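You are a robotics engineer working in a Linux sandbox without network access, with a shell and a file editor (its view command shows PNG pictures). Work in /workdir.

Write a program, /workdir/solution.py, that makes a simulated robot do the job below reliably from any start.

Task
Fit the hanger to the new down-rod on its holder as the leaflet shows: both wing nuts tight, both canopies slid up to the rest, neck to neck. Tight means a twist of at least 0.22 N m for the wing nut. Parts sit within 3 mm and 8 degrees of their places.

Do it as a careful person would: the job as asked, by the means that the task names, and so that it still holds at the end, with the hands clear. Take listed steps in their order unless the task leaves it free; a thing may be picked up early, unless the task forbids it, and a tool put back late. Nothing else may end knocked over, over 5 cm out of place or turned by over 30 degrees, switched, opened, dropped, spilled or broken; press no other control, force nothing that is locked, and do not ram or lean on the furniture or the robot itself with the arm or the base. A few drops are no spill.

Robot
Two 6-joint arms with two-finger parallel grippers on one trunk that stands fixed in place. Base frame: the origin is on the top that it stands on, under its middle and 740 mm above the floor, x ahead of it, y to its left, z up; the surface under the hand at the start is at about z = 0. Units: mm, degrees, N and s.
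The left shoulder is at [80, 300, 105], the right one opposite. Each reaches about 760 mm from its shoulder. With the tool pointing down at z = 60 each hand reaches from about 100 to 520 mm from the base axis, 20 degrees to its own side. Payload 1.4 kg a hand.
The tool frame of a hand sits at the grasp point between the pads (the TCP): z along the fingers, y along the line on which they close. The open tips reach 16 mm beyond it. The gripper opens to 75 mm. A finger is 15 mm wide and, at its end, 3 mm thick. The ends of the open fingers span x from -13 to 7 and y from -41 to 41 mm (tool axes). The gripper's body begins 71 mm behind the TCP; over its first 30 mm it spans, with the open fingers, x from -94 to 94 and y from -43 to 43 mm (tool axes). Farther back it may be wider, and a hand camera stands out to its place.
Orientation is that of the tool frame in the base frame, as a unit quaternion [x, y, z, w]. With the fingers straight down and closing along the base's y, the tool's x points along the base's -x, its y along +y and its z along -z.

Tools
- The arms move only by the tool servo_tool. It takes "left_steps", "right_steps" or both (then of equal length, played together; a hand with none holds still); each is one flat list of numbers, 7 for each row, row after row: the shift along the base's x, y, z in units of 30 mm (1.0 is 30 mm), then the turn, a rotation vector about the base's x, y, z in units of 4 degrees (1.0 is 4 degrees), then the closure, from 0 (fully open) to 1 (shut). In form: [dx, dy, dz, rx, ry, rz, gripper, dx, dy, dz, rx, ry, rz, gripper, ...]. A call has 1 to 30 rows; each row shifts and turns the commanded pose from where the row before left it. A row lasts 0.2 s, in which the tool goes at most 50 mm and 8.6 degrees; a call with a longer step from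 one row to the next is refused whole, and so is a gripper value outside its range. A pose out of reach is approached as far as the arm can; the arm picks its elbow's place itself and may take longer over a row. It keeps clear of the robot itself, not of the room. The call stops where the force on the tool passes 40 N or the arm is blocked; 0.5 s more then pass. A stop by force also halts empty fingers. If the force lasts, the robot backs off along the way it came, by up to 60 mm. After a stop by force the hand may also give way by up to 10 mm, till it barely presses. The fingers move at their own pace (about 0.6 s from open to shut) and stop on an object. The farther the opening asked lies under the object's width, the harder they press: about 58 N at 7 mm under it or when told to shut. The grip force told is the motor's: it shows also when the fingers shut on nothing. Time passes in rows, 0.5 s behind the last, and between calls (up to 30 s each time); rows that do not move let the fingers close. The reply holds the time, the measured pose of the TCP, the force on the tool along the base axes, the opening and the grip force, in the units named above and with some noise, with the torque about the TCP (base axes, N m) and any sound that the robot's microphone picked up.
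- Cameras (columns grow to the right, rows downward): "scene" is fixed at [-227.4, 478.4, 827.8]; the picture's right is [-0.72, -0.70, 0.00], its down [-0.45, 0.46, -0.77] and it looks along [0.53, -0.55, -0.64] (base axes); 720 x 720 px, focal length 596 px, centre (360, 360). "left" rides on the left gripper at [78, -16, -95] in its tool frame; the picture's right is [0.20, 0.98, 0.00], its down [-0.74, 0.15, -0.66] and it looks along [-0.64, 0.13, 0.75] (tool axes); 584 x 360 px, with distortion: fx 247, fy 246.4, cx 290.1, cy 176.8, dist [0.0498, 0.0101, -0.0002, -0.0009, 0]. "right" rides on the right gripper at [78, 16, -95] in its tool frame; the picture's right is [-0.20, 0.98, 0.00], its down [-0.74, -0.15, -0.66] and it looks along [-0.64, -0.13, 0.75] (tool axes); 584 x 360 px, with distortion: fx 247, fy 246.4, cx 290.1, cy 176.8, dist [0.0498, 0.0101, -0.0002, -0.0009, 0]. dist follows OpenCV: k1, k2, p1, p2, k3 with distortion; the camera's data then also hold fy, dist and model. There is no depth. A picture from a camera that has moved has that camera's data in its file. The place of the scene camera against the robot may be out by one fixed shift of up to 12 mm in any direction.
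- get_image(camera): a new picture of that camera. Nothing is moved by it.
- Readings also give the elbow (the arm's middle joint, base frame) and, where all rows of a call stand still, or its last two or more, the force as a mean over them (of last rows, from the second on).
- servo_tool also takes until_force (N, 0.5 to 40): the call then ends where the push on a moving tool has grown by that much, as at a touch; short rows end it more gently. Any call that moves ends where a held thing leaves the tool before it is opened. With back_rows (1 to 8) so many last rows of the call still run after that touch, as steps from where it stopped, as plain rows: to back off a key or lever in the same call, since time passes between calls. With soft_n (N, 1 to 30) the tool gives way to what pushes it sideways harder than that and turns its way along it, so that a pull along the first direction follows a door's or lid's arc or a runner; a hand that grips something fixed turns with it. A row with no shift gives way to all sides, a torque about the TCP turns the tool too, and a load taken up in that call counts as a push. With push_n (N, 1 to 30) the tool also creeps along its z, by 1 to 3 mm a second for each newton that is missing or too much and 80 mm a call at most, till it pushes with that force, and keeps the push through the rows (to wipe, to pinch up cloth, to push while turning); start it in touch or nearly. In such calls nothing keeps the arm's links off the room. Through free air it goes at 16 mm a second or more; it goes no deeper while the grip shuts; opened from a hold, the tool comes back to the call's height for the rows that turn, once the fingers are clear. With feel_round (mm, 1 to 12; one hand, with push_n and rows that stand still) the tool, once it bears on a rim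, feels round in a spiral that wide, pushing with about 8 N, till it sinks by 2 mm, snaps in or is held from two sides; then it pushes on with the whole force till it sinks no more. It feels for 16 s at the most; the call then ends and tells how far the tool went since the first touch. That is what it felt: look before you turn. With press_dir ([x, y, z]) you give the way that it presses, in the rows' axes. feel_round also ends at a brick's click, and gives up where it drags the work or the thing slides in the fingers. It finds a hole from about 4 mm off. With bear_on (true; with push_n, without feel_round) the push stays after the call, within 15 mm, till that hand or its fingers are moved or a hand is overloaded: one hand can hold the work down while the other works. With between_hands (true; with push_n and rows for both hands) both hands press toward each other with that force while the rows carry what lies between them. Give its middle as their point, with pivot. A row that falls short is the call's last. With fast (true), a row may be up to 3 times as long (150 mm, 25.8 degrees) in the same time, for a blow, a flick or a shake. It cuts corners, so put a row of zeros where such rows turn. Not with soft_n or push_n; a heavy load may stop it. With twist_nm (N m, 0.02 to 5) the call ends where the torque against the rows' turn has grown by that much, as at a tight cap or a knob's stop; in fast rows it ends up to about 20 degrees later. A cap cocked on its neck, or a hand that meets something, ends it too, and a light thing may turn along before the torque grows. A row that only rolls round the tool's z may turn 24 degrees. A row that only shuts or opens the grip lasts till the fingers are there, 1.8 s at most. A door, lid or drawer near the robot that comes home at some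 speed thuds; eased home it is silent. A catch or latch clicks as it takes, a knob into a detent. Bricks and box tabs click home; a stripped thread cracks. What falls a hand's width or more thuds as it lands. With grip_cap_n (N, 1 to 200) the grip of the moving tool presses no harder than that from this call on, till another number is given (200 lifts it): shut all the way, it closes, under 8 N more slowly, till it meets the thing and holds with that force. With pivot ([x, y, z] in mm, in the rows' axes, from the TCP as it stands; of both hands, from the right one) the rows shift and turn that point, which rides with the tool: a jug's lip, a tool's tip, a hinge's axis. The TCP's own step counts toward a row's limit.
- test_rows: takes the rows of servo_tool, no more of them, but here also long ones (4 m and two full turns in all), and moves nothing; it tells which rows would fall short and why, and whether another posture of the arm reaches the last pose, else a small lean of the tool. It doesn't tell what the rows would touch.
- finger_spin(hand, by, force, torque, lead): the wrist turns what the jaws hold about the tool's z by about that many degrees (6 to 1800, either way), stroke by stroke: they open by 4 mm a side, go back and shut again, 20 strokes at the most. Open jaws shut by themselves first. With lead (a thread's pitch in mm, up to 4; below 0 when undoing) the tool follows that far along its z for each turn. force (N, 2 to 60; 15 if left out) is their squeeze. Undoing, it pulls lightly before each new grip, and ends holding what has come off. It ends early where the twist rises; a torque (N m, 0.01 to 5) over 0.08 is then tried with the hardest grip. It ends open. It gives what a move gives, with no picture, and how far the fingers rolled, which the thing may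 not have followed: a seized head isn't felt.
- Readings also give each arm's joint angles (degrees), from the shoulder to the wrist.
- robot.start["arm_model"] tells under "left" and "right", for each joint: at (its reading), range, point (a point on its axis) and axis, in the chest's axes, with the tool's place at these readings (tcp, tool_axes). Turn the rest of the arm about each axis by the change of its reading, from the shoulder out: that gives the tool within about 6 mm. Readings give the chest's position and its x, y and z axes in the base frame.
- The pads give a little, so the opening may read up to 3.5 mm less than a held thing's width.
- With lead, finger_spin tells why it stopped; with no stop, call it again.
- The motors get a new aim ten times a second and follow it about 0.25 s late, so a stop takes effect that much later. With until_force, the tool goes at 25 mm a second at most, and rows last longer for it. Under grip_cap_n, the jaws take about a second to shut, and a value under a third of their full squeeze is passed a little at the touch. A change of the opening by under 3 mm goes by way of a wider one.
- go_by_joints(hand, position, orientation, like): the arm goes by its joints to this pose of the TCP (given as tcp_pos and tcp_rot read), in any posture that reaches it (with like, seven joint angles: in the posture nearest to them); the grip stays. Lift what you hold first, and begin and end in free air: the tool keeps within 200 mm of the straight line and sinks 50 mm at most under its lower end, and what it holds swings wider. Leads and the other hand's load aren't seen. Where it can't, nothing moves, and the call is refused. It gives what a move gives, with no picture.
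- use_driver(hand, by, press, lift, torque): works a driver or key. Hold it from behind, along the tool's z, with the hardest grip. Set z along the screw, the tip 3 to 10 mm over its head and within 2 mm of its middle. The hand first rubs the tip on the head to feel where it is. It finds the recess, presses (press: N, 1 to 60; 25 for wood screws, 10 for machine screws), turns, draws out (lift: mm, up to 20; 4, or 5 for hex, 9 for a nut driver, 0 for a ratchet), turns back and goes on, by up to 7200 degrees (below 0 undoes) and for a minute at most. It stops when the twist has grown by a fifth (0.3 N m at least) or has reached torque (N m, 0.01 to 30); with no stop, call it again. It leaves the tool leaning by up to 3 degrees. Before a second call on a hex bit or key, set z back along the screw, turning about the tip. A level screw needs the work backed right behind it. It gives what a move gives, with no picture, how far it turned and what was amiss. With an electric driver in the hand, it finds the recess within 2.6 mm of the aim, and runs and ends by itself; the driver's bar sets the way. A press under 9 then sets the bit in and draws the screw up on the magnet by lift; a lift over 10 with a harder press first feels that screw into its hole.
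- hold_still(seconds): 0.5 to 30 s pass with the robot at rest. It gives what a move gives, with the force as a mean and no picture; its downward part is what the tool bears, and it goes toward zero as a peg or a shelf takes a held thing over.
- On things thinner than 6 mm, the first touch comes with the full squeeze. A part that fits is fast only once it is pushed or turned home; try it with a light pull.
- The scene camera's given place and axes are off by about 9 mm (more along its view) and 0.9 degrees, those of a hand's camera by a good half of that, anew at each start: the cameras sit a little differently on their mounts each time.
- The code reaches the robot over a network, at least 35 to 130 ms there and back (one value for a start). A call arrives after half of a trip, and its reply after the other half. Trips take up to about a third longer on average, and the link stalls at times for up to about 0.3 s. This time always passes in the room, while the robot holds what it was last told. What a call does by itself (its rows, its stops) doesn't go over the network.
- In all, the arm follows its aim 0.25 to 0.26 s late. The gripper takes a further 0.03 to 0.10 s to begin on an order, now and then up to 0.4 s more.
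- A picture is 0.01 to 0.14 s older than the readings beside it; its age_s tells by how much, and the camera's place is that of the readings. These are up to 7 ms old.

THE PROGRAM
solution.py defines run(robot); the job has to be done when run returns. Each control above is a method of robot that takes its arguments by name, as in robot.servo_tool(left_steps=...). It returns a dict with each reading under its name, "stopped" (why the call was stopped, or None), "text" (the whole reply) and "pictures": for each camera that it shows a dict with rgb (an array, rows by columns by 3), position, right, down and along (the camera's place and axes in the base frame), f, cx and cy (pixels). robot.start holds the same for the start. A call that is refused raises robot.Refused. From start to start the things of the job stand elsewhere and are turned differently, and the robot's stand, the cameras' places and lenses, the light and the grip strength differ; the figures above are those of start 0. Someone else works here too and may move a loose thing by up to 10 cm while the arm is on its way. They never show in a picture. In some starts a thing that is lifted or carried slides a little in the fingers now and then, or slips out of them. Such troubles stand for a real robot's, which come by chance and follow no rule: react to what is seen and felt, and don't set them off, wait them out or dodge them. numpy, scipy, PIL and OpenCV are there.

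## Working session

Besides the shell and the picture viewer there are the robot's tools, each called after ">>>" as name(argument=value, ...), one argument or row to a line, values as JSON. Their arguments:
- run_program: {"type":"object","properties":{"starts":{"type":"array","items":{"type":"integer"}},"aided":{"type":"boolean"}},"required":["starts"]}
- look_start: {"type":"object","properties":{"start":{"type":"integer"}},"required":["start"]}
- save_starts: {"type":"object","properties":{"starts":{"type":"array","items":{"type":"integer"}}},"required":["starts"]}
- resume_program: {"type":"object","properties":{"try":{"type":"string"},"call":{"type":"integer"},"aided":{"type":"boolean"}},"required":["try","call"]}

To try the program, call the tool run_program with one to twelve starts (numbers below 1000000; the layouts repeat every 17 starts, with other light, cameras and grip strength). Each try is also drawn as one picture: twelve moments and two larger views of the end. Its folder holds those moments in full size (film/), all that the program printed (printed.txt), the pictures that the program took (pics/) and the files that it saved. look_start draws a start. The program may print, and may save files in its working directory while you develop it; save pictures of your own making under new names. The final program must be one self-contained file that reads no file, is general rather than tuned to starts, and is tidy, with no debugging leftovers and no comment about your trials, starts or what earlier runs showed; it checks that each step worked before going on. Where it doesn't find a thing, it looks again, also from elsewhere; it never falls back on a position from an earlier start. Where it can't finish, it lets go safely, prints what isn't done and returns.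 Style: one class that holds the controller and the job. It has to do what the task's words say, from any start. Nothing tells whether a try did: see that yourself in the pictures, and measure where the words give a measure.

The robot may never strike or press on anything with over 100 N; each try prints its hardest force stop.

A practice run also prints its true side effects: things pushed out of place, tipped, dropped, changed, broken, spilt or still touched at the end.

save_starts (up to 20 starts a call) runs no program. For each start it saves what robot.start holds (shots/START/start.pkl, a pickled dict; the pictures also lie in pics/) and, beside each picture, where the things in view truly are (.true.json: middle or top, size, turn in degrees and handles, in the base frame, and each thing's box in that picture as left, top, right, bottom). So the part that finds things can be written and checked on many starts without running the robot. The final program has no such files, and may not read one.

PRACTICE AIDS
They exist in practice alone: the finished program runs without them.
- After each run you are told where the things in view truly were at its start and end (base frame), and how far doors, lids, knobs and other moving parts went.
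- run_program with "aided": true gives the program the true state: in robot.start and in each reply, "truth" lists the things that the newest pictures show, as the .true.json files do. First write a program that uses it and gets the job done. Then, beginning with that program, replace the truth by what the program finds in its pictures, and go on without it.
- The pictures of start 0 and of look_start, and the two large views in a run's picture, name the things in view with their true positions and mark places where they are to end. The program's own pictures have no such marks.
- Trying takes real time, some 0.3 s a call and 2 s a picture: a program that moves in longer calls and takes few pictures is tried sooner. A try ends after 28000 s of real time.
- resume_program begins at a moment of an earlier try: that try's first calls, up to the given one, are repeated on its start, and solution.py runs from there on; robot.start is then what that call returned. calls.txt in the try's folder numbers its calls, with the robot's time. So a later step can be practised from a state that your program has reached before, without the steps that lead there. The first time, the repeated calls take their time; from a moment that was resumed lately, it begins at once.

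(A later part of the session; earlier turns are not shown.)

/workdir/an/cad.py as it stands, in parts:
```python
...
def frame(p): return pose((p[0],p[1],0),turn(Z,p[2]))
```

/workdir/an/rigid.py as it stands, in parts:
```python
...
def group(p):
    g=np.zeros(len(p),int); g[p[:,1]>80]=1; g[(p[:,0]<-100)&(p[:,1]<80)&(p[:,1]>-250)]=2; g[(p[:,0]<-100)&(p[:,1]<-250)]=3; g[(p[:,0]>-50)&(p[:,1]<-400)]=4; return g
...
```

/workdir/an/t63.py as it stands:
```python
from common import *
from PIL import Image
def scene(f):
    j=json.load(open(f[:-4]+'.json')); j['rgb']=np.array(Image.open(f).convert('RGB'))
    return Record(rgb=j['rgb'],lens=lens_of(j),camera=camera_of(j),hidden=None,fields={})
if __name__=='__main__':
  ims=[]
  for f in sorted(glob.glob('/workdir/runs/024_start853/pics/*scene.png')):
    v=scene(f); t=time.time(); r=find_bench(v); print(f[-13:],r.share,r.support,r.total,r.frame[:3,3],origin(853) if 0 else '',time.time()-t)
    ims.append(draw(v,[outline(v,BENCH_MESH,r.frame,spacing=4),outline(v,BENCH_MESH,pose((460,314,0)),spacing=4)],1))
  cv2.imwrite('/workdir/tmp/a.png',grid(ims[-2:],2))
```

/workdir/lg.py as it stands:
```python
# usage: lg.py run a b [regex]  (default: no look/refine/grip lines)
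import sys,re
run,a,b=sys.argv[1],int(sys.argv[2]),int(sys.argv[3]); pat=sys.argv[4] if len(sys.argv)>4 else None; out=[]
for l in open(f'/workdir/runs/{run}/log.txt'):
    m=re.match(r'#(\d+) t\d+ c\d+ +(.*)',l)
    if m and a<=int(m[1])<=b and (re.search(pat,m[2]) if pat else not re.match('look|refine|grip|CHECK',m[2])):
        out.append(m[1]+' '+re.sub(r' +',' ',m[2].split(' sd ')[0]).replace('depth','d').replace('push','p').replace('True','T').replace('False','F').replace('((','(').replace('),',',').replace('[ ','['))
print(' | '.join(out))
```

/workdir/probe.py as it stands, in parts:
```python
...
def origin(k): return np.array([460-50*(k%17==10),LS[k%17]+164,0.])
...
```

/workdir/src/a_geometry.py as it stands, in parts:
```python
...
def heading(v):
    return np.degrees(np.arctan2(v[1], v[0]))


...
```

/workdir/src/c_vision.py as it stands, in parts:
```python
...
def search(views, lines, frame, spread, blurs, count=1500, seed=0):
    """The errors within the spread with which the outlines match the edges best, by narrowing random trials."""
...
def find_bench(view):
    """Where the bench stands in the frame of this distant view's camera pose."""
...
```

View /workdir/tmp/a.png

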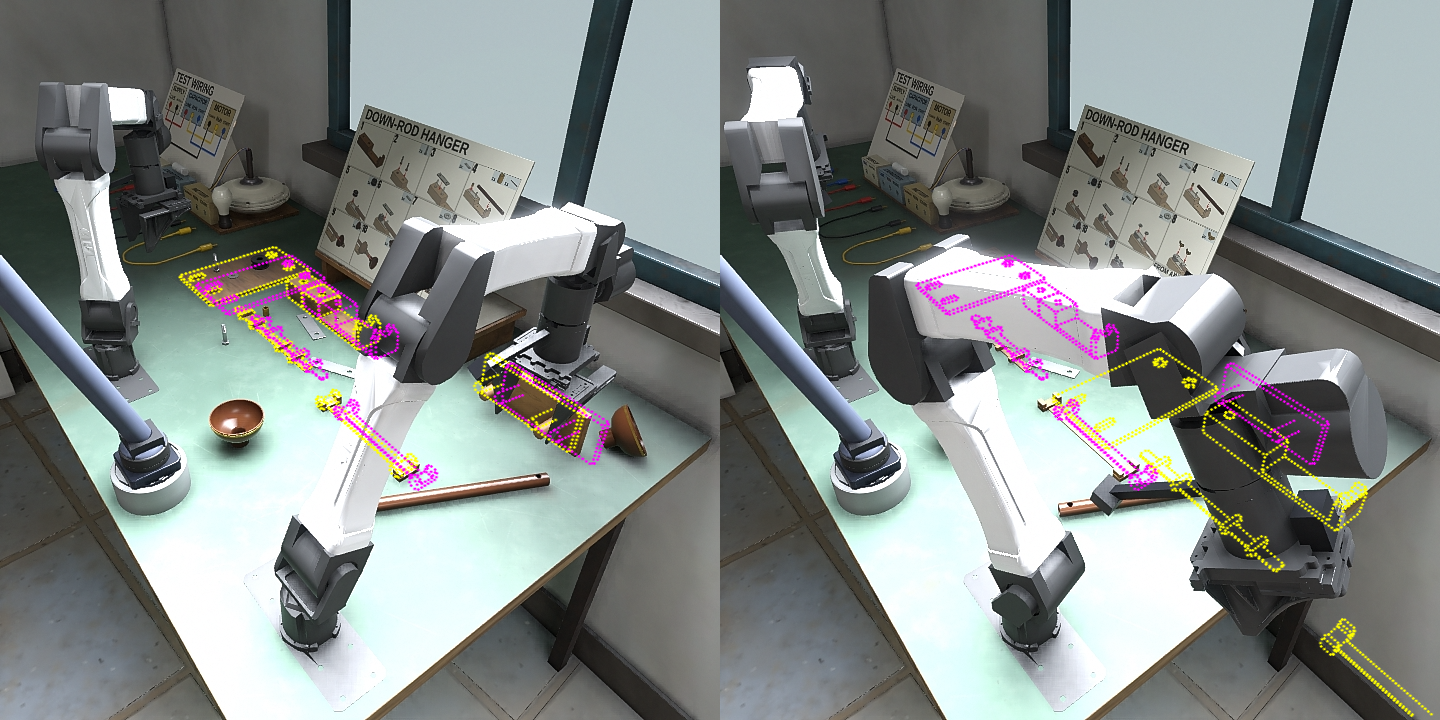

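```bash
cd /workdir/an; cat > t64.py <<'E'
from t63 import *
from probe import origin
seen={}
for f in sorted(glob.glob('/workdir/runs/*/pics/0[0-2]*scene.png')):
    k=int(re.search(r'start(\d+)',f).group(1)); n=int(f[-13:-10])
    if n==1 or int(f.split('/')[3][:3])<13: continue
    seen.setdefault((k,n>0),f)
for (k,later),f in sorted(seen.items())[int(sys.argv[1])::2]:
    r=find_bench(scene(f)); print(k,k%17,int(later),round(r.share,2),int(r.support),r.frame[:3,3]-origin(k),round(heading(r.frame[:3,0]),1),flush=True)
E
(OMP_NUM_THREADS=1 python t64.py 0 > /workdir/tmp/t64a.txt 2>&1 &) ; (sleep 3; OMP_NUM_THREADS=1 python t64.py 1 > /workdir/tmp/t64b.txt 2>&1 &) ; cd ..; grep -n "CHECKPOINT\|TROUBLE\|trouble\|END" runs/024_start855/log.txt | cut -c1-170 | head -70
```

```text
53:#101 t256 c73 CHECKPOINT the outer bolt rss 314
78:#122 t297 c78 CHECKPOINT the inner bolt rss 314
105:#145 t338 c83 CHECKPOINT the lower strap rss 314
139:#173 t380 c86 CHECKPOINT the bush rss 314
175:#203 t424 c92 CHECKPOINT the rod rss 314
183:#215 t455 c100 TROUBLE Trouble the arm was stopped on its way
184:#215 t455 c100 CHECKPOINT the rod rss 314
204:#250 t526 c113 CHECKPOINT the rod rss 314
212:#261 t556 c122 TROUBLE Trouble there is no room for the hand
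213:#261 t556 c122 CHECKPOINT the rod rss 314
219:#267 t567 c123 TROUBLE Trouble the hand was stopped
220:#267 t567 c123 CHECKPOINT the rod rss 314
260:#307 t636 c138 CHECKPOINT the reel rss 314
293:#334 t680 c143 CHECKPOINT the upper strap rss 314
322:#356 t711 c148 CHECKPOINT the outer washer rss 314
353:#381 t752 c153 CHECKPOINT the inner washer rss 314
384:#405 t787 c158 CHECKPOINT the inner wing nut rss 314
494:#570 t1103 c176 CHECKPOINT the outer wing nut rss 314
642:#766 t1458 c199 TROUBLE Missing wing nut
643:#766 t1458 c199 CHECKPOINT the outer wing nut rss 314
723:#908 t1872 c370 TROUBLE Trouble no way was found to take the wing nut
724:#908 t1872 c370 CHECKPOINT the outer wing nut rss 314
800:#1060 t2308 c526 TROUBLE Trouble no way was found to take the wing nut
801:#1060 t2308 c526 CHECKPOINT the outer wing nut rss 328
802:#1060 t2308 c530 TROUBLE Trouble no way was found to take the wing nut
803:#1060 t2308 c530 CHECKPOINT the outer wing nut rss 328
804:#1060 t2308 c533 TROUBLE Trouble no way was found to take the wing nut
805:#1060 t2308 c533 CHECKPOINT the outer wing nut rss 328
806:#1060 t2308 c537 TROUBLE Trouble no way was found to take the wing nut
807:#1060 t2308 c537 CHECKPOINT the outer wing nut rss 328
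808:#1060 t2308 c540 TROUBLE Trouble no way was found to take the wing nut
809:#1060 t2308 c540 CHECKPOINT the outer wing nut rss 328
810:#1060 t2308 c543 TROUBLE Trouble no way was found to take the wing nut
811:#1062 t2339 c544 END
```

```bash
cd /workdir; sed -n '/# ---- fitting/,/def get_ready/p' src/e_job.py
```

```text
    # ---- fitting parts ----

    def lined_up(self, goal, target, depth):
        """The goal, moved sideways to where the bolts or the rod are at that depth past their ends."""
        if target.way is Y:
            along = self.rod.frame[:3, 0] * np.sign(self.rod.frame[1, 0])
            post = self.rod.frame[:3, 3] + (max(depth, 0) - 150.2) * along
            return shifted(turned(goal, turn_onto(Y, along), target.marks[0]), (post - target.marks[0]) * [1, 0, 1])
        if not target.bolts:
            return goal
        posts = np.array([apply(self.bolts[k].frame, (21 - max(depth, 0)) * Z) for k in target.bolts])
        offsets = (posts - target.marks) * [1, 1, 0]
        yaw = np.degrees((offsets[-1, 0] - offsets[0, 0]) / PITCH)
        return shifted(turned(goal, turn(Z, yaw)), offsets.mean(0))

    def tool_for(self, plan, depth):
        """The tool pose to aim at so as to hold the load at this depth on its place."""
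        place, target = self.lined_up(plan.goal, plan.target, depth), plan.target
        shift = (depth - target.entry) * target.way + plan.aside + plan.drift
        return shifted(place, shift) @ inverse(plan.arm.load.grip)

    def shortfalls(self, plan, depth):
        """The shifts that would take the part's bores home, on the line that they should have at this depth."""
        marks = apply(inverse(plan.goal), plan.target.marks)
        return apply(self.lined_up(plan.goal, plan.target, depth), marks) - apply(plan.thing.frame, marks)

    def progress(self, plan, depth):
        """How far the part's bores have at least gone onto their places, and how far they are off them sideways."""
        way, shifts = plan.target.way, self.shortfalls(plan, depth)
        return plan.target.entry - (shifts @ way).max(), np.linalg.norm(np.cross(shifts, way), axis=1).max()

    def is_seated(self, plan):
        depth, off = self.progress(plan, plan.target.entry)
        self.say("seated?", plan.target.entry - depth, off, angle_between(plan.thing.frame[:3, 2], plan.goal[:3, 2]))  #dev
        lean = angle_between(plan.thing.frame[:3, 2], plan.goal[:3, 2])
        return depth > plan.target.entry - 2.6 and off < 3.2 and lean < 8

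    def can_seat(self, plan):
        """Whether the hand can bring the load home as it now lies in the fingers, well clear of the leaflet."""
        arm, tool = plan.arm, self.tool_for(plan, plan.target.entry)
        balls = gripper_balls(arm.name, arm.width)
        return (gaps_to(ROOM_SOLIDS, carried(tool[None], balls), balls[:, 3])[0] > 0
                and self.can_reach(arm, tool, arm.width + 3, plan.thing, 6))

    def peck(self, plan, attempt, view):
        """Aim the next try a little differently."""
        way, (along, across, twist) = plan.target.way, PECKS[attempt % len(PECKS)]
        sight = unit(np.cross(way, np.cross(plan.target.marks.mean(0) - view.camera[:3, 3], way)))
        plan.aside = along * sight + across * np.cross(way, sight)
        if plan.thing.kind is BOLT:
            before = plan.goal
            plan.goal = turned(before, turn(Z, twist - plan.twist))
            if self.can_seat(plan):
                plan.twist = twist
            else:
                plan.goal = before

    def engage(self, plan, pushes, enough, centred, first=0):
        """Start the load onto its place by light tries, till a picture shows it deep enough and centred.

        Where a try strayed from its aim, the next one allows for that. Enough is the depth asked of the first try
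        and of the later ones.
        """
        arm, thing, target = plan.arm, plan.thing, plan.target
        self.travel(arm, self.tool_for(plan, -target.approach))
        for attempt in range(first, first + len(PECKS)):
            view = self.check_load(arm)
            self.measure_carriers(arm, view, target.way)
            if not self.can_seat(plan):
                raise Trouble(f"the {thing.kind.name} lies badly in the fingers")
            self.peck(plan, attempt, view)
            self.hover(arm, self.tool_for(plan, -4.5))
            self.check_load(arm)
            misses = []
            for push in pushes:
                self.glide(arm, self.tool_for(plan, push), speed=2.0, still=2)
                misses.append((self.shortfalls(plan, push).mean(0) + plan.aside) * (target.way == 0))
                depth, off = self.progress(plan, push)
                self.say("push", push, "depth", depth, "off", off, misses[-1])  #dev
                if depth < push - 1.9 and push < pushes[-1]:
                    break
            else:
                self.check_load(arm)
                depth, off = self.progress(plan, push)
                self.say("try", attempt, "depth", depth, "off", off)  #dev
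                if depth > np.interp(attempt, (0, 3), enough) and off < centred:
                    return attempt
            plan.drift = (plan.drift + 0.8 * (misses[0] - misses[0].clip(-0.8, 0.8))).clip(-4, 4)
            self.hover(arm, shifted(self.tool(arm), -(13 + max(depth, 0)) * target.way), speed=4)
            if attempt % 5 == 4 and not self.fitted[2] and any(self.bolts):
                self.check_bolts(arm)
        raise Trouble(f"the {thing.kind.name} does not go onto its place")

    def slide_home(self, plan, depth):
        """Carry the load on from this depth in stages, easing back and trying anew where it sticks; then let go."""
        arm, thing, target, way, jams = plan.arm, plan.thing, plan.target, plan.target.way, 0
        end = target.entry + 1
        while depth < end:
            depth = min(depth + (8 if way is Y else 5), end)
            self.glide(arm, self.tool_for(plan, depth), speed=2.5, still=1)
            reached, off = self.progress(plan, depth)
            self.say("down", depth, reached, off)  #dev
            if reached < min(depth, target.entry) - 2.8 or off > 3.5 + 2 * (way is Y):
                if reached > target.entry - 5 and way is not Y:
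                    break
                jams += 1
                if jams > len(PECKS):
                    raise Trouble(f"the {thing.kind.name} jams")
                depth, plan.aside = min(reached, depth) - 2.5, np.zeros(3)
                self.glide(arm, self.tool_for(plan, depth), still=3)
                self.peck(plan, jams - 1, self.check_load(arm))
                plan.aside *= 0.7
        self.refine_grip(arm, self.look(arm))
        self.say("home", target.entry, *self.progress(plan, depth))  #dev
        home = self.lined_up(plan.goal, target, target.entry)
        if way is Y:
            return self.hang_canopy(arm, shifted(home, -Z))
        return self.let_go(arm, home, spread_of(0.6, 0.6, 0.4, 1, 1, 1.5), arm.width + thing.kind.slack)

    def hang_canopy(self, arm, frame):
        """Stop pressing, so that nothing springs back, and let go of a canopy that is on the rod at this frame."""
        self.glide(arm, self.tool(arm), still=2)
        arm.load.thing.hanging = True
        return self.let_go(arm, frame, spread_of(1, 1.5, 0.6, 4, 1, 2), arm.width + CANOPY.slack)

    def push_canopy(self, thing, target):
        """Take a canopy that hangs on the rod anew and slide it home; for the last bit it is left as it hangs."""
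        left = way_left(thing, target)
        start, plans = shifted(target.frames[0], -left * Y), []
        for arm in self.arms.values():
            solids = self.obstacles(arm, [thing], planning=True)
            way = target_of(target.frames, way=Y, approach=left / 2, care=0, any_way_round=False)
            plans.append(self.plan(arm, thing, self.holds_for(arm, thing, start, solids), way, solids))
        plan = cheapest(plans)
        if plan is None:
            raise Trouble("the canopy cannot be reached on the rod")
        plan.target, thing.frame = target, unspun(CANOPY, thing.frame, start)
        self.say("PLAN push", plan.arm.name, plan.cost, plan.width, left)  #dev
        if not self.grasp(plan):
            return
        arm, home = plan.arm, shifted(thing.frame, way_left(thing, target) * Y)
        thing.pushes += 1
        if left > 10:
            self.slide_home(plan, target.entry - left)
        else:
            self.glide(arm, shifted(self.tool(arm), (left + 1 + min(thing.pushes, 3)) * Y), speed=2, still=2)
            self.hang_canopy(arm, home)

    # ---- the wing nuts ----

    def stroke(self, arm, axis, start, angle, **options):
        """Turn the hand clockwise about the upright axis, from the tool pose start, following the thread."""
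        angles = np.linspace(0, angle, int(abs(angle) / 7.8) + 2)[1:]
        tools = [shifted(turned(start, turn(Z, -part), axis), -LEAD * part / 360 * Z) for part in angles]
        return self.follow(arm, joints_for(self.root(arm), np.array(tools)), **options)

    def start_nut(self, plan):
        """Set the nut on its bolt's end and give it a first turn under a light push; undo that if it sits askew."""
        arm, nut, sweep, attempt = plan.arm, plan.thing, plan.target.sweep, -1
        for _ in range(4):
            attempt = self.engage(plan, (3,), (1.3, 0.4), 1.8, attempt + 1)
            plan.axis = apply(self.bolts[plan.target.bolts[0]].frame, 21 * Z)
            start, plan.hold = self.tool_for(plan, 3), inverse(arm.load.grip)
            self.stroke(arm, plan.axis, start, sweep, still=2, twist_nm=0.3)
            self.check_load(arm)
            offset, yaw = apply(nut.frame, -8.7 * Z) - plan.axis, heading(nut.frame[:3, 0])
            self.say("started", offset)  #dev
            if offset[2] < -0.8 and np.linalg.norm(offset[:2]) < 2.4:
                plan.last_yaw, plan.frictions = heading(plan.goal[:3, 0]) - sweep, [0.1]
                arm.load, nut.plan = None, plan
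                nut.frame = pose((*plan.axis[:2], min(nut.frame[2, 3], BOLT_TOP + 7.5)), turn(Z, yaw))
                return
            self.stroke(arm, plan.axis, self.tool(arm), -wrap(heading(plan.goal[:3, 0]) - yaw) - 2)
            self.hover(arm, shifted(self.tool(arm), 15 * Z), speed=4)
        raise Trouble("the wing nut does not take its thread")

    def nut_grip(self, plan, angle):
        """The tool pose at the nut's present height, that far before the end of the hand's stroke."""
        return pose((*plan.axis[:2], plan.thing.frame[2, 3]), turn(Z, plan.last_yaw + angle)) @ plan.hold

    def stroke_left(self, plan):
        """How many degrees the hand may still turn the nut before it must take a new grip."""
        return wrap(heading((self.tool(plan.arm) @ inverse(plan.hold))[:3, 0]) - plan.last_yaw - 60) + 60

    def bear_down(self, plan):
        """Use up the stroke in small steps, or stop once two in a row find the nut tight; the twist of the last two."""
        arm, lead, twists = plan.arm, 3.5, [0.0, 0.0]
        while self.stroke_left(plan) > 4 and min(twists[-2:]) < TIGHT and len(twists) < 45:
            before = self.stroke_left(plan)
            self.stroke(arm, plan.axis, self.nut_grip(plan, before), min(lead, before + 4), still=2)
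            twists.append(self.reply[arm.name + "_torque"][2] - np.median(plan.frictions))
            gained = before - self.stroke_left(plan)
            self.say("twist", self.stroke_left(plan), twists[-1], arm.width, lead)  #dev
            lead = np.clip(lead + np.clip(0.5 * (3.5 - gained), -2, 1.2) * (twists[-1] < TIGHT), 2, 12)
        return min(twists[-2:])

    def tighten(self, plan, snug=False):
        """Turn the nut by quarter turns, held in turn by its hub and its wings' ends, till the twist is reached."""
        arm, nut, least, unseen = plan.arm, plan.thing, min(plan.target.sweep - 90, 45), 0

        def room():
            return least + (heading(nut.frame[:3, 0]) - plan.last_yaw - least) % 90

        while plan.strokes < MOST_STROKES:
            plan.strokes += 1
            self.set_jaws(arm, 50)
            now = self.stroke_left(plan)
            if self.stroke(arm, plan.axis, self.nut_grip(plan, now), now - room() - 2, still=2):
                self.trim(arm)
            nut.spread = spread_of(0.4, 0.4, 0.4, 1, 1, 8)
            self.watch(nut)
            unseen = 0 if self.refine(arm, nut, self.look(arm), leeways=(0.0, 1.0), least=0.4) else unseen + 1
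            angle, height = room(), nut.frame[2, 3]
            self.say("nut", plan.strokes, unseen, nut.frame[:3, 3], angle)  #dev
            if abs(angle - self.stroke_left(plan)) > 4:
                self.glide(arm, self.nut_grip(plan, angle))
            self.shut(arm, NUT.force)
            if arm.width < 10 and unseen:
                raise Missing(nut)
            push = (height > NUT_HEIGHT + 6.5) * min(0.8 + plan.strokes / 5, 3)
            start = shifted(self.nut_grip(plan, angle), -push * Z)
            if not snug and self.stroke(arm, plan.axis, start, angle, twist_nm=0.22):
                plan.frictions.append(self.reply[arm.name + "_torque"][2])
            twist = self.bear_down(plan)
            angle -= self.stroke_left(plan)
            nut.frame = shifted(turned(nut.frame, turn(Z, -angle)), -LEAD * angle / 360 * Z)
            snug = twist > 0.13
            if twist > TIGHT:
                self.set_jaws(arm, 50)
                self.watch(None)
                self.hover(arm, shifted(self.tool(arm), 35 * Z), speed=8)
                if height > NUT_HEIGHT + 2.5:
                    raise Trouble("the wing nut binds on its thread")
                return
        raise Trouble("the wing nut does not come tight")

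    def retighten(self, nut):
        plan, arm = nut.plan, nut.plan.arm
        self.park(self.other(arm))
        arm.closure = 1 - 50 / OPEN
        self.travel(arm, shifted(self.nut_grip(plan, 60), 35 * Z))
        self.look(arm)
        self.glide(arm, self.nut_grip(plan, 60))
        self.tighten(plan, snug=nut.frame[2, 3] < NUT_HEIGHT + 1)

    # ---- the job ----

    def fit_part(self, plan, number):
        """Bring the held part to its place; the part, where it is then seen to be home."""
        arm, thing, kind = plan.arm, plan.thing, plan.thing.kind
        if kind is NUT:
            self.start_nut(plan)
            self.tighten(plan)
            return thing
        try:
            self.engage(plan, (2.5, 5.5), (2.7, 2.7) if kind is BOLT else (3.3, 3.0), 3.2)
            view = self.slide_home(plan, 5.5)
        except Trouble:
            if arm.load and kind is CANOPY:
                self.glide(arm, self.tool_for(plan, -plan.target.approach), speed=4)
            raise
        if kind is CANOPY or not self.is_seated(plan):
            return None
        self.fitted[number] = thing
        self.measure_carriers(arm, view, -Z)
        if kind is WASHER and not self.washer_is_on(plan.goal):
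            raise Missing(thing)
        return thing

    def advance(self, number):
        """Do the next thing that this step of the leaflet needs; the part, once it is fitted."""
        kind, targets = STEPS[number].kind, STEPS[number].targets
        loose = [thing for thing in self.things if not self.is_fitted(thing)]
        own = [thing for thing in loose if thing.kind is kind]
        for thing in own:
            if thing.plan:
                self.retighten(thing)
                return thing
            if thing.hanging:
                return thing if is_home(thing, targets[0]) else self.push_canopy(thing, targets[0])
        in_the_way = next((thing for thing in loose if self.is_in_the_way(thing, kind)), None)
        if in_the_way:
            later = next(step.targets for step in STEPS if step.kind is in_the_way.kind)
            plan = self.choose([in_the_way], later, straight=False)
        else:
            plan = self.choose(list(filter(is_on_holder, own)) or own, targets)
        if plan is None:
            raise Trouble(f"no way was found to take the {(in_the_way.kind if in_the_way else kind).name}")
        if plan.target is None or not plan.target.entry:
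            return self.move(plan)
        return self.fit_part(plan, number) if self.pick_up(plan) else None

    def look_over_holder(self, number):
        """After a part was lost at the holder: see whether it fell into place, and whether the bolts still stand."""
        step = STEPS[number]
        goal = step.targets[0].frames[0]
        if step.kind is WASHER:
            if self.lacking(WASHER) and self.washer_is_on(goal):
                self.things.append(thing_of(WASHER, goal, BOLT_PLAY))
                self.fitted[number] = self.things[-1]
            return
        views = self.close_views(goal[:3, 3])
        for bolt in filter(None, self.bolts) if not self.fitted[2] else ():
            found = locate(views, BOLT, bolt.frame, widened(BOLT_PLAY, 2 * VIEW_NOISE), self.scenery([bolt]), 1)
            if found.total > 15 and found.share < 0.25:
                self.lose(bolt)
        if self.lacking(step.kind) and views and all(self.fitted[:number]):
            frames, spread = [goal], spread_of(0.8, 0.8, 0.6, 0.5, 0.5, 1)
            if step.kind is BOLT:
                frames = [find_flats(views, goal, self.scenery(), 1)]
            if step.kind is CANOPY:
                frames = [shifted(goal, -left * Y - Z) for left in np.arange(0, goal[1, 3] - ROD_END + 20, 16)]
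                spread = spread_of(1, 6, 1, 4, 1, 3)
            found = max((locate(views, step.kind, frame, spread, self.scenery(), 1) for frame in frames),
                        key=lambda found: found.share)
            self.say("landed?", found.share, found.total, found.frame[:3, 3])  #dev
            if found.share > 0.5 * step.kind.contrast ** 0.5 and step.kind is not NUT:
                self.things.append(thing_of(step.kind, found.frame, widened(found.spread, 3 * VIEW_NOISE)))
                self.things[-1].hanging = step.kind is CANOPY
                self.fitted[number] = None if step.kind is CANOPY else self.things[-1]

    def inspect(self):
        """Look over the finished work from a distance; a canopy that is not home counts as still to do."""
        for view in islice(self.views_of(np.array([0, -170, 70.0]), 270, 330), 1):
            for number in (-2, -1):
                canopy = self.fitted[number]
                canopy.spread = widened(canopy.spread, spread_of(0, 1.5, 0, 0, 0, 0))
                if self.refine(view.arm, canopy, view) and not is_home(canopy, STEPS[number].targets[0], 3):
                    self.fitted[number] = None

    def work(self):
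        """Take the leaflet's steps in their order, setting right whatever goes wrong on the way."""
        tries = np.zeros(len(STEPS), int)
        while not all(self.fitted):
            number = [thing is None for thing in self.fitted].index(True)
            tries[number] += 1
            if tries[number] > 14:
                raise Trouble(f"{STEPS[number].name} could not be fitted")
            try:
                self.checkpoint(STEPS[number].name)  #dev
                for arm in self.arms.values():
                    if arm.load or self.upset:
                        self.free_hand(arm)
                self.upset = False
                if self.last_seen is not None and distances(OVER_WORK, self.last_seen[None])[0, 0] < 0:
                    self.look_over_holder(number)
                    if self.fitted[number] or not all(self.fitted[:number]):
                        self.find_parts()
                        continue
                self.find_parts()
                thing = self.advance(number)
                if thing and thing.kind is NUT and number == 10:
                    self.retighten(self.fitted[9])
                self.fitted[number] = thing
                if all(self.fitted):
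                    self.inspect()
            except Trouble as trouble:
                self.say("TROUBLE", type(trouble).__name__, trouble.args[0].kind.name if isinstance(trouble, Missing) else trouble)  #dev
                self.troubles += 1  #dev
                if self.troubles > self.patience: raise  #dev
                self.upset = True
                if isinstance(trouble, Missing):
                    self.lose(trouble.args[0])

    def get_ready(self):
```

```bash
cd /workdir; sed -n '384,645p' runs/024_start855/log.txt | grep -v "look \|refine" | cut -c1-150 | awk 'NR<200' | awk '/twist/{t=t" "$6"/"$5; next} {if(t!="")print "   tw"t; t=""; print}' | cut -c1-260
```

```text
#405 t787 c158 CHECKPOINT the inner wing nut rss 314
#405 t787 c159 PLAN wing nut left 1.72 9.2 False 38.6 [0. 0. 1.] [  0. -64.  76.] 150
#414 t801 c160   grip True [((0.79), 137)] [-0.42 -0.04 -0.23  0.04 -0.7   0.1 ] sd [0.31 0.13 0.42 0.7  0.98 0.76] T(-46 282 33) E(-1.1 0.7 0.4)
#416 t806 c160   grip True [((0.73), 134)] [ 0.15 -0.02  0.08  0.01  0.25  0.25] sd [0.31 0.13 0.43 0.72 1.03 0.8 ] T(-2 -67 106) E(0.3 0.7 -0.3)
#418 t808 c161   grip True [((0.75), 135)] [-0.04 -0.02  0.07 -0.05 -0.18  0.21] sd [0.31 0.13 0.42 0.71 1.02 0.79] T(0 -63 91) E(0.3 0.4 -0.4)
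#419 t811 c161 push 3 depth 1.7 off 0.13 [-0.12 -0.04 -0.  ]
#420 t811 c161   grip True [((0.72), 133)] [ 0.   -0.01 -0.09  0.15  0.14 -0.36] sd [0.32 0.14 0.43 0.71 1.05 0.8 ] T(0 -63 83) E(-0.1 -0.3 0.4)
#420 t811 c161 try 0 depth 1.83 off 0.51
#422 t816 c162   grip True [((0.88), 132)] [-0.09  0.01 -0.13 -0.22 -0.03 -0.16] sd [0.31 0.13 0.41 0.7  0.99 0.78] T(0 -64 83) E(-0.2 -0.2 -0.3)
#422 t816 c162 started [ 0.34 -0.6  -2.53]
#425 t822 c162 nut 1 0 [ -0.41 -63.9   82.96] 90.62
#430 t833 c163 nut 2 0 [ -0.38 -64.1   82.84] 90.21
#435 t843 c164 nut 3 0 [ -0.35 -64.05  82.6 ] 87.04
#441 t855 c164 nut 4 0 [ -0.33 -64.1   82.48] 91.68
#446 t865 c165 nut 5 0 [ -0.36 -64.14  82.19] 90.84
#451 t876 c166 nut 6 0 [ -0.43 -64.17  81.9 ] 89.55
#457 t887 c166 nut 7 0 [ -0.44 -64.2   81.65] 93.01
#462 t898 c167 nut 8 0 [ -0.52 -64.1   81.29] 89.83
#468 t910 c168 nut 9 0 [ -0.47 -64.14  81.1 ] 93.0
#473 t921 c168 nut 10 0 [ -0.57 -64.24  80.77] 91.29
#478 t931 c169 nut 11 0 [ -0.6  -64.27  80.46] 88.7
#484 t942 c169 nut 12 0 [ -0.67 -64.2   80.19] 92.04
#489 t953 c170 nut 13 0 [ -0.61 -64.16  79.96] 90.41
#494 t964 c170 nut 14 0 [ -0.61 -64.19  79.7 ] 88.87
#500 t975 c171 nut 15 0 [ -0.62 -64.27  79.43] 90.78
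#505 t985 c171 nut 16 0 [ -0.69 -64.24  79.05] 89.15
#511 t996 c172 nut 17 0 [ -0.58 -64.26  78.93] 91.73
#516 t1007 c172 nut 18 0 [ -0.7  -64.22  78.44] 89.68
#522 t1018 c173 nut 19 0 [ -0.64 -64.15  78.22] 90.42
#527 t1029 c174 nut 20 0 [ -0.74 -64.28  77.82] 88.33
#533 t1041 c174 nut 21 0 [ -0.66 -64.27  77.61] 91.9
#538 t1051 c175 nut 22 0 [ -0.75 -64.17  77.18] 88.78
#544 t1064 c175 nut 23 0 [ -0.6  -64.19  77.07] 91.42
   tw 0.19/44.36 0.25/42.8 0.27/40.33 0.33/37.27 0.32/34.46 0.36/31.49 0.38/28.28 0.36/24.52 0.27/20.77 0.22/16.94 0.16/12.82 0.1/8.81 0.23/5.19 0.41/2.95
#563 t1092 c176 nut 24 0 [ -0.59 -64.12  76.78] 115.65
   tw 0.4/115.69 0.48/114.19 0.43/112.74
#570 t1103 c176 CHECKPOINT the outer wing nut rss 314
#570 t1103 c177 PLAN wing nut left 2.28 9.2 False 38.6 [0. 0. 1.] [ 0.  0. 76.] 150
#579 t1117 c178   grip True [((0.13), 87), ((0.72), 81)] [-2.61 -0.13 -0.18  0.18  0.57 -0.23] sd [0.69 0.19 1.03 1.35 2.51 1.21] T(56 317 31) E(-0.9 
#581 t1122 c178   grip True [((0.8), 82)] [-0.03 -0.09  0.13  0.05 -0.19 -0.19] sd [0.31 0.14 0.44 0.73 1.26 0.88] T(0 -3 103) E(-0.3 -0.8 0.6)
#583 t1124 c179   grip True [((0.77), 82)] [ 0.06  0.    0.03 -0.01  0.03  0.09] sd [0.31 0.15 0.45 0.73 1.27 0.89] T(1 3 88) E(-0.5 -1.2 1.5)
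#584 t1126 c179 push 3 depth -0.1 off 3.0 [ 0.37 -2.98 -0.  ]
#585 t1126 c179   grip True [((0.8), 83)] [-0.05 -0.02 -0.01  0.    0.14 -0.15] sd [0.31 0.14 0.44 0.73 1.25 0.88] T(1 4 85) E(-0.7 -0.9 0.7)
#585 t1126 c179 try 0 depth -0.54 off 2.95
#587 t1129 c179   grip True [((0.78), 82)] [ 0.01 -0.   -0.02 -0.   -0.15  0.1 ] sd [0.31 0.14 0.44 0.73 1.27 0.88] T(0 4 97) E(-0.2 -0.9 1.6)
#589 t1131 c180   grip True [((0.79), 82)] [ 0.01  0.01  0.02  0.01  0.13 -0.03] sd [0.31 0.15 0.44 0.73 1.25 0.89] T(1 0 88) E(-0.8 -0.7 1.3)
#590 t1133 c180 push 3 depth 1.72 off 1.42 [ 0.99  1.02 -0.  ]
#591 t1133 c180   grip True [((0.77), 82)] [ 0.02  0.02 -0.02  0.01 -0.16  0.05] sd [0.31 0.15 0.45 0.73 1.26 0.88] T(0 0 83) E(-0.4 -0.7 0.7)
#591 t1133 c180 try 1 depth 1.51 off 1.64
#593 t1138 c180   grip True [((0.88), 83)] [-0.03  0.06 -0.04  0.    0.17  0.04] sd [0.31 0.14 0.44 0.73 1.22 0.87] T(0 1 83) E(-0.0 0.8 0.2)
#593 t1138 c180 started [-0.67  1.07 -1.96]
#596 t1144 c181 nut 1 0 [ 0.57  0.31 83.06] 90.63
#601 t1155 c182 nut 2 0 [ 0.51  0.08 82.63] 90.43
#606 t1166 c182 nut 3 0 [ 0.51  0.06 82.31] 87.75
#612 t1177 c183 nut 4 0 [ 0.5  -0.06 82.03] 92.59
#617 t1187 c183 nut 5 0 [ 0.48 -0.1  81.71] 91.0
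#622 t1198 c184 nut 6 0 [ 0.42 -0.04 81.38] 90.59
#627 t1208 c185 nut 7 0 [ 0.43 -0.08 81.1 ] 90.08
#632 t1218 c185 nut 8 0 [ 0.43  0.01 80.84] 88.35
#638 t1230 c186 nut 9 0 [ 0.42  0.11 80.61] 91.99
#643 t1240 c187 nut 10 0 [ 0.36  0.   80.17] 91.79
#648 t1250 c187 nut 11 0 [ 0.37  0.01 79.92] 90.68
#653 t1261 c188 nut 12 0 [ 0.37  0.05 79.61] 89.53
#659 t1272 c189 nut 13 0 [ 0.36 -0.01 79.31] 92.28
#664 t1283 c189 nut 14 0 [ 0.33 -0.06 78.94] 90.65
#669 t1294 c190 nut 15 0 [ 0.33 -0.01 78.6 ] 89.64
#675 t1305 c191 nut 16 0 [ 0.32  0.04 78.36] 90.46
#680 t1315 c192 nut 17 0 [ 0.31 -0.02 78.03] 88.5
#686 t1327 c192 nut 18 0 [ 0.27 -0.02 77.66] 92.33
#691 t1338 c193 nut 19 0 [ 0.26  0.01 77.39] 91.49
#696 t1348 c194 nut 20 0 [ 0.23 -0.01 77.05] 90.04
#701 t1359 c194 nut 21 0 [ 0.21  0.05 76.71] 87.59
#707 t1371 c195 nut 22 0 [ 0.16 -0.09 76.31] 91.62
#712 t1382 c196 nut 23 0 [ 0.17  0.   76.05] 89.72
   tw 0.25/15.97 0.3/14.79 0.35/12.67 0.34/9.97 0.37/6.93 0.45/3.82
#724 t1401 c197 nut 24 0 [ 0.2   0.34 75.9 ] 123.44
   tw 0.01/120.95 -0.01/117.59 0.01/114.49 0.06/111.5 0.0/107.72 -0.02/104.61 -0.01/100.9 0.03/97.52 0.02/94.22 -0.01/90.82 -0.01/87.27 0.02/84.28 0.01/80.64 0.0/77.29 0.02/73.97 0.01/70.24 0.01/66.86 0.0/63.45 0.01/60.24 0.0/56.74 -0.01/53.39 0.02/49.88 -0.03
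#765 t1455 c199 nut 25 1 [ 0.2   0.34 75.47] 91.51
#766 t1458 c199 TROUBLE Missing wing nut
#766 t1458 c199 CHECKPOINT the outer wing nut rss 314
```

View /workdir/runs/024_start855/film.png

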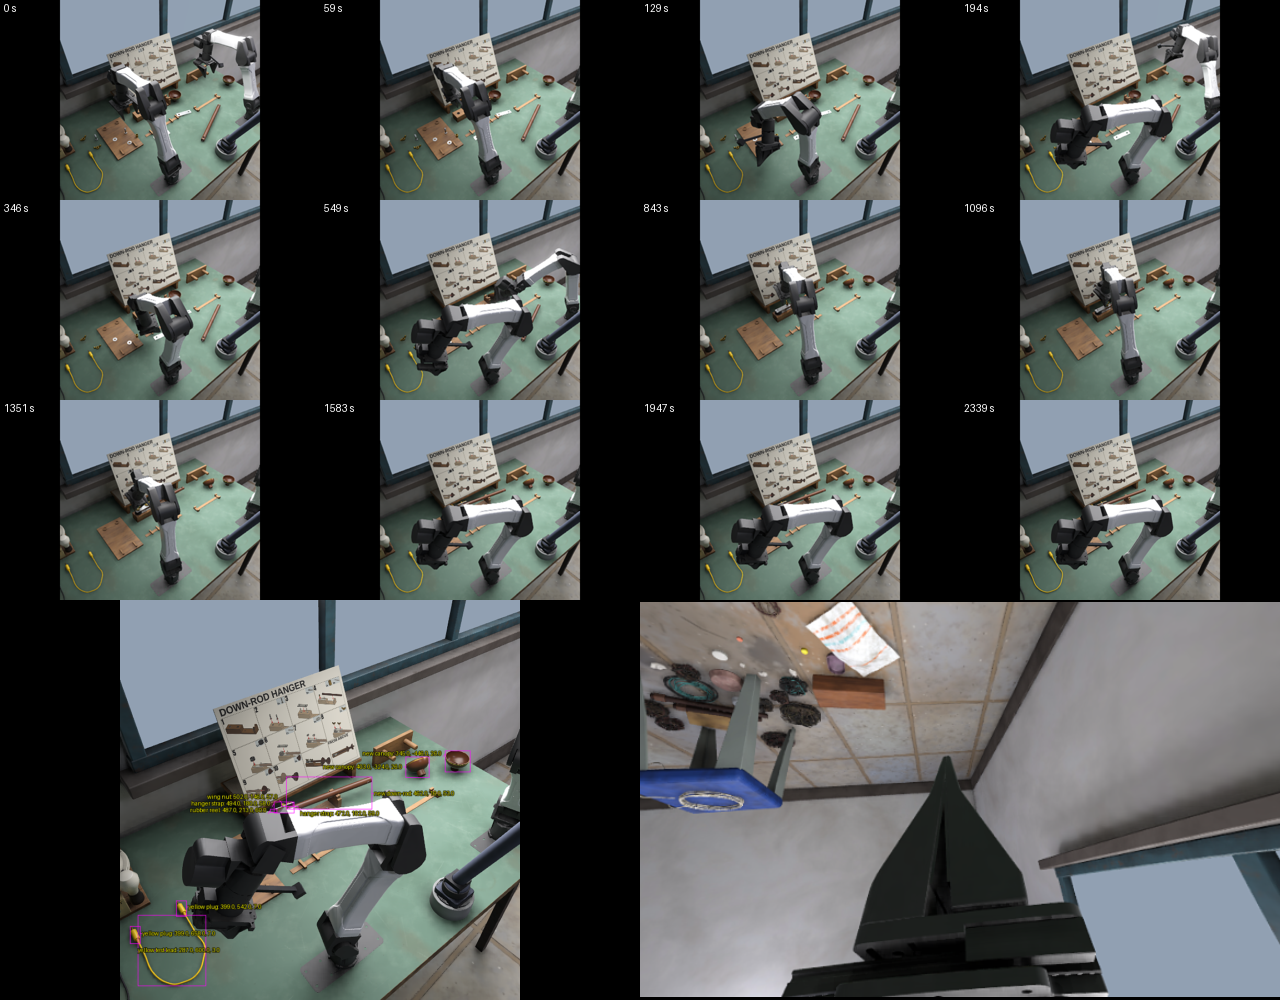

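```bash
cd /workdir; python lg.py 024_start855 712 730 | cut -c1-170; grep -A12 "^#72[2-7] " runs/024_start855/texts.txt | grep -v "right_\|chest\|elbow\|joint\|^--" | cut -c1-150 | head -70; cd an; python show.py 024_start855 712 724 765 both r=45 s=440 c=3
```

```text
712 nut 23 0 [0.17 0. 76.05] 89.72 | 716 twist 15.97 0.25 20.6 3.5 | 717 twist 14.79 0.3 20.6 4.7 | 718 twist 12.67 0.35 20.6 5.86 | 719 twist 9.97 0.34 20.6 6.55 | 720 t
#722 servo_tool {'left_steps': 2}
time_s: 1397.7
left_tcp_pos: [461.2, 217.4, 82.1]
left_tcp_rot: [0.657, 0.704, -0.193, 0.19]
left_contact_force: [-0.1, -0.9, -0.6]
left_mean force: [-0.24, -0.25, -0.52]
left_torque: [-0.01, -0.03, 0.0]
left_gripper_width: 49.5
left_gripper_force: 0.0
#723 servo_tool {'left_steps': 15}
time_s: 1401.4
left_tcp_pos: [444.6, 215.0, 80.2]
left_tcp_rot: [-0.05, 0.971, 0.02, 0.235]
left_contact_force: [-5.6, 2.4, 9.4]
left_mean force: [-8.23, 2.23, 8.15]
left_torque: [-0.31, 0.0, -0.27]
left_gripper_width: 49.3
left_gripper_force: 0.2
#725 servo_tool {'left_steps': 10}
time_s: 1404.8
left_tcp_pos: [435.6, 211.4, 80.9]
left_tcp_rot: [-0.253, 0.939, 0.092, 0.212]
left_contact_force: [-12.9, 0.6, 13.5]
left_torque: [-0.42, -0.03, -0.36]
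left_gripper_width: 49.2
left_gripper_force: 0.1
#726 servo_tool {'left_steps': 2, 'grip_cap_n': 200}
time_s: 1406.2
left_tcp_pos: [451.5, 201.7, 80.9]
left_tcp_rot: [-0.28, 0.928, 0.065, 0.237]
left_contact_force: [-2.6, -7.2, 8.3]
left_mean force: [-5.9, -4.7, 8.74]
left_torque: [-0.04, 0.09, -0.03]
left_gripper_width: 0.2
left_gripper_force: 43.8
#727 servo_tool {'left_steps': 3}
time_s: 1407.4
left_tcp_pos: [453.0, 202.2, 81.6]
left_tcp_rot: [-0.259, 0.933, 0.058, 0.245]
left_contact_force: [-1.8, -8.5, 4.7]
left_mean force: [-1.35, -8.28, 5.43]
left_torque: [0.05, 0.09, 0.07]
left_gripper_width: 0.2
left_gripper_force: 43.3
```

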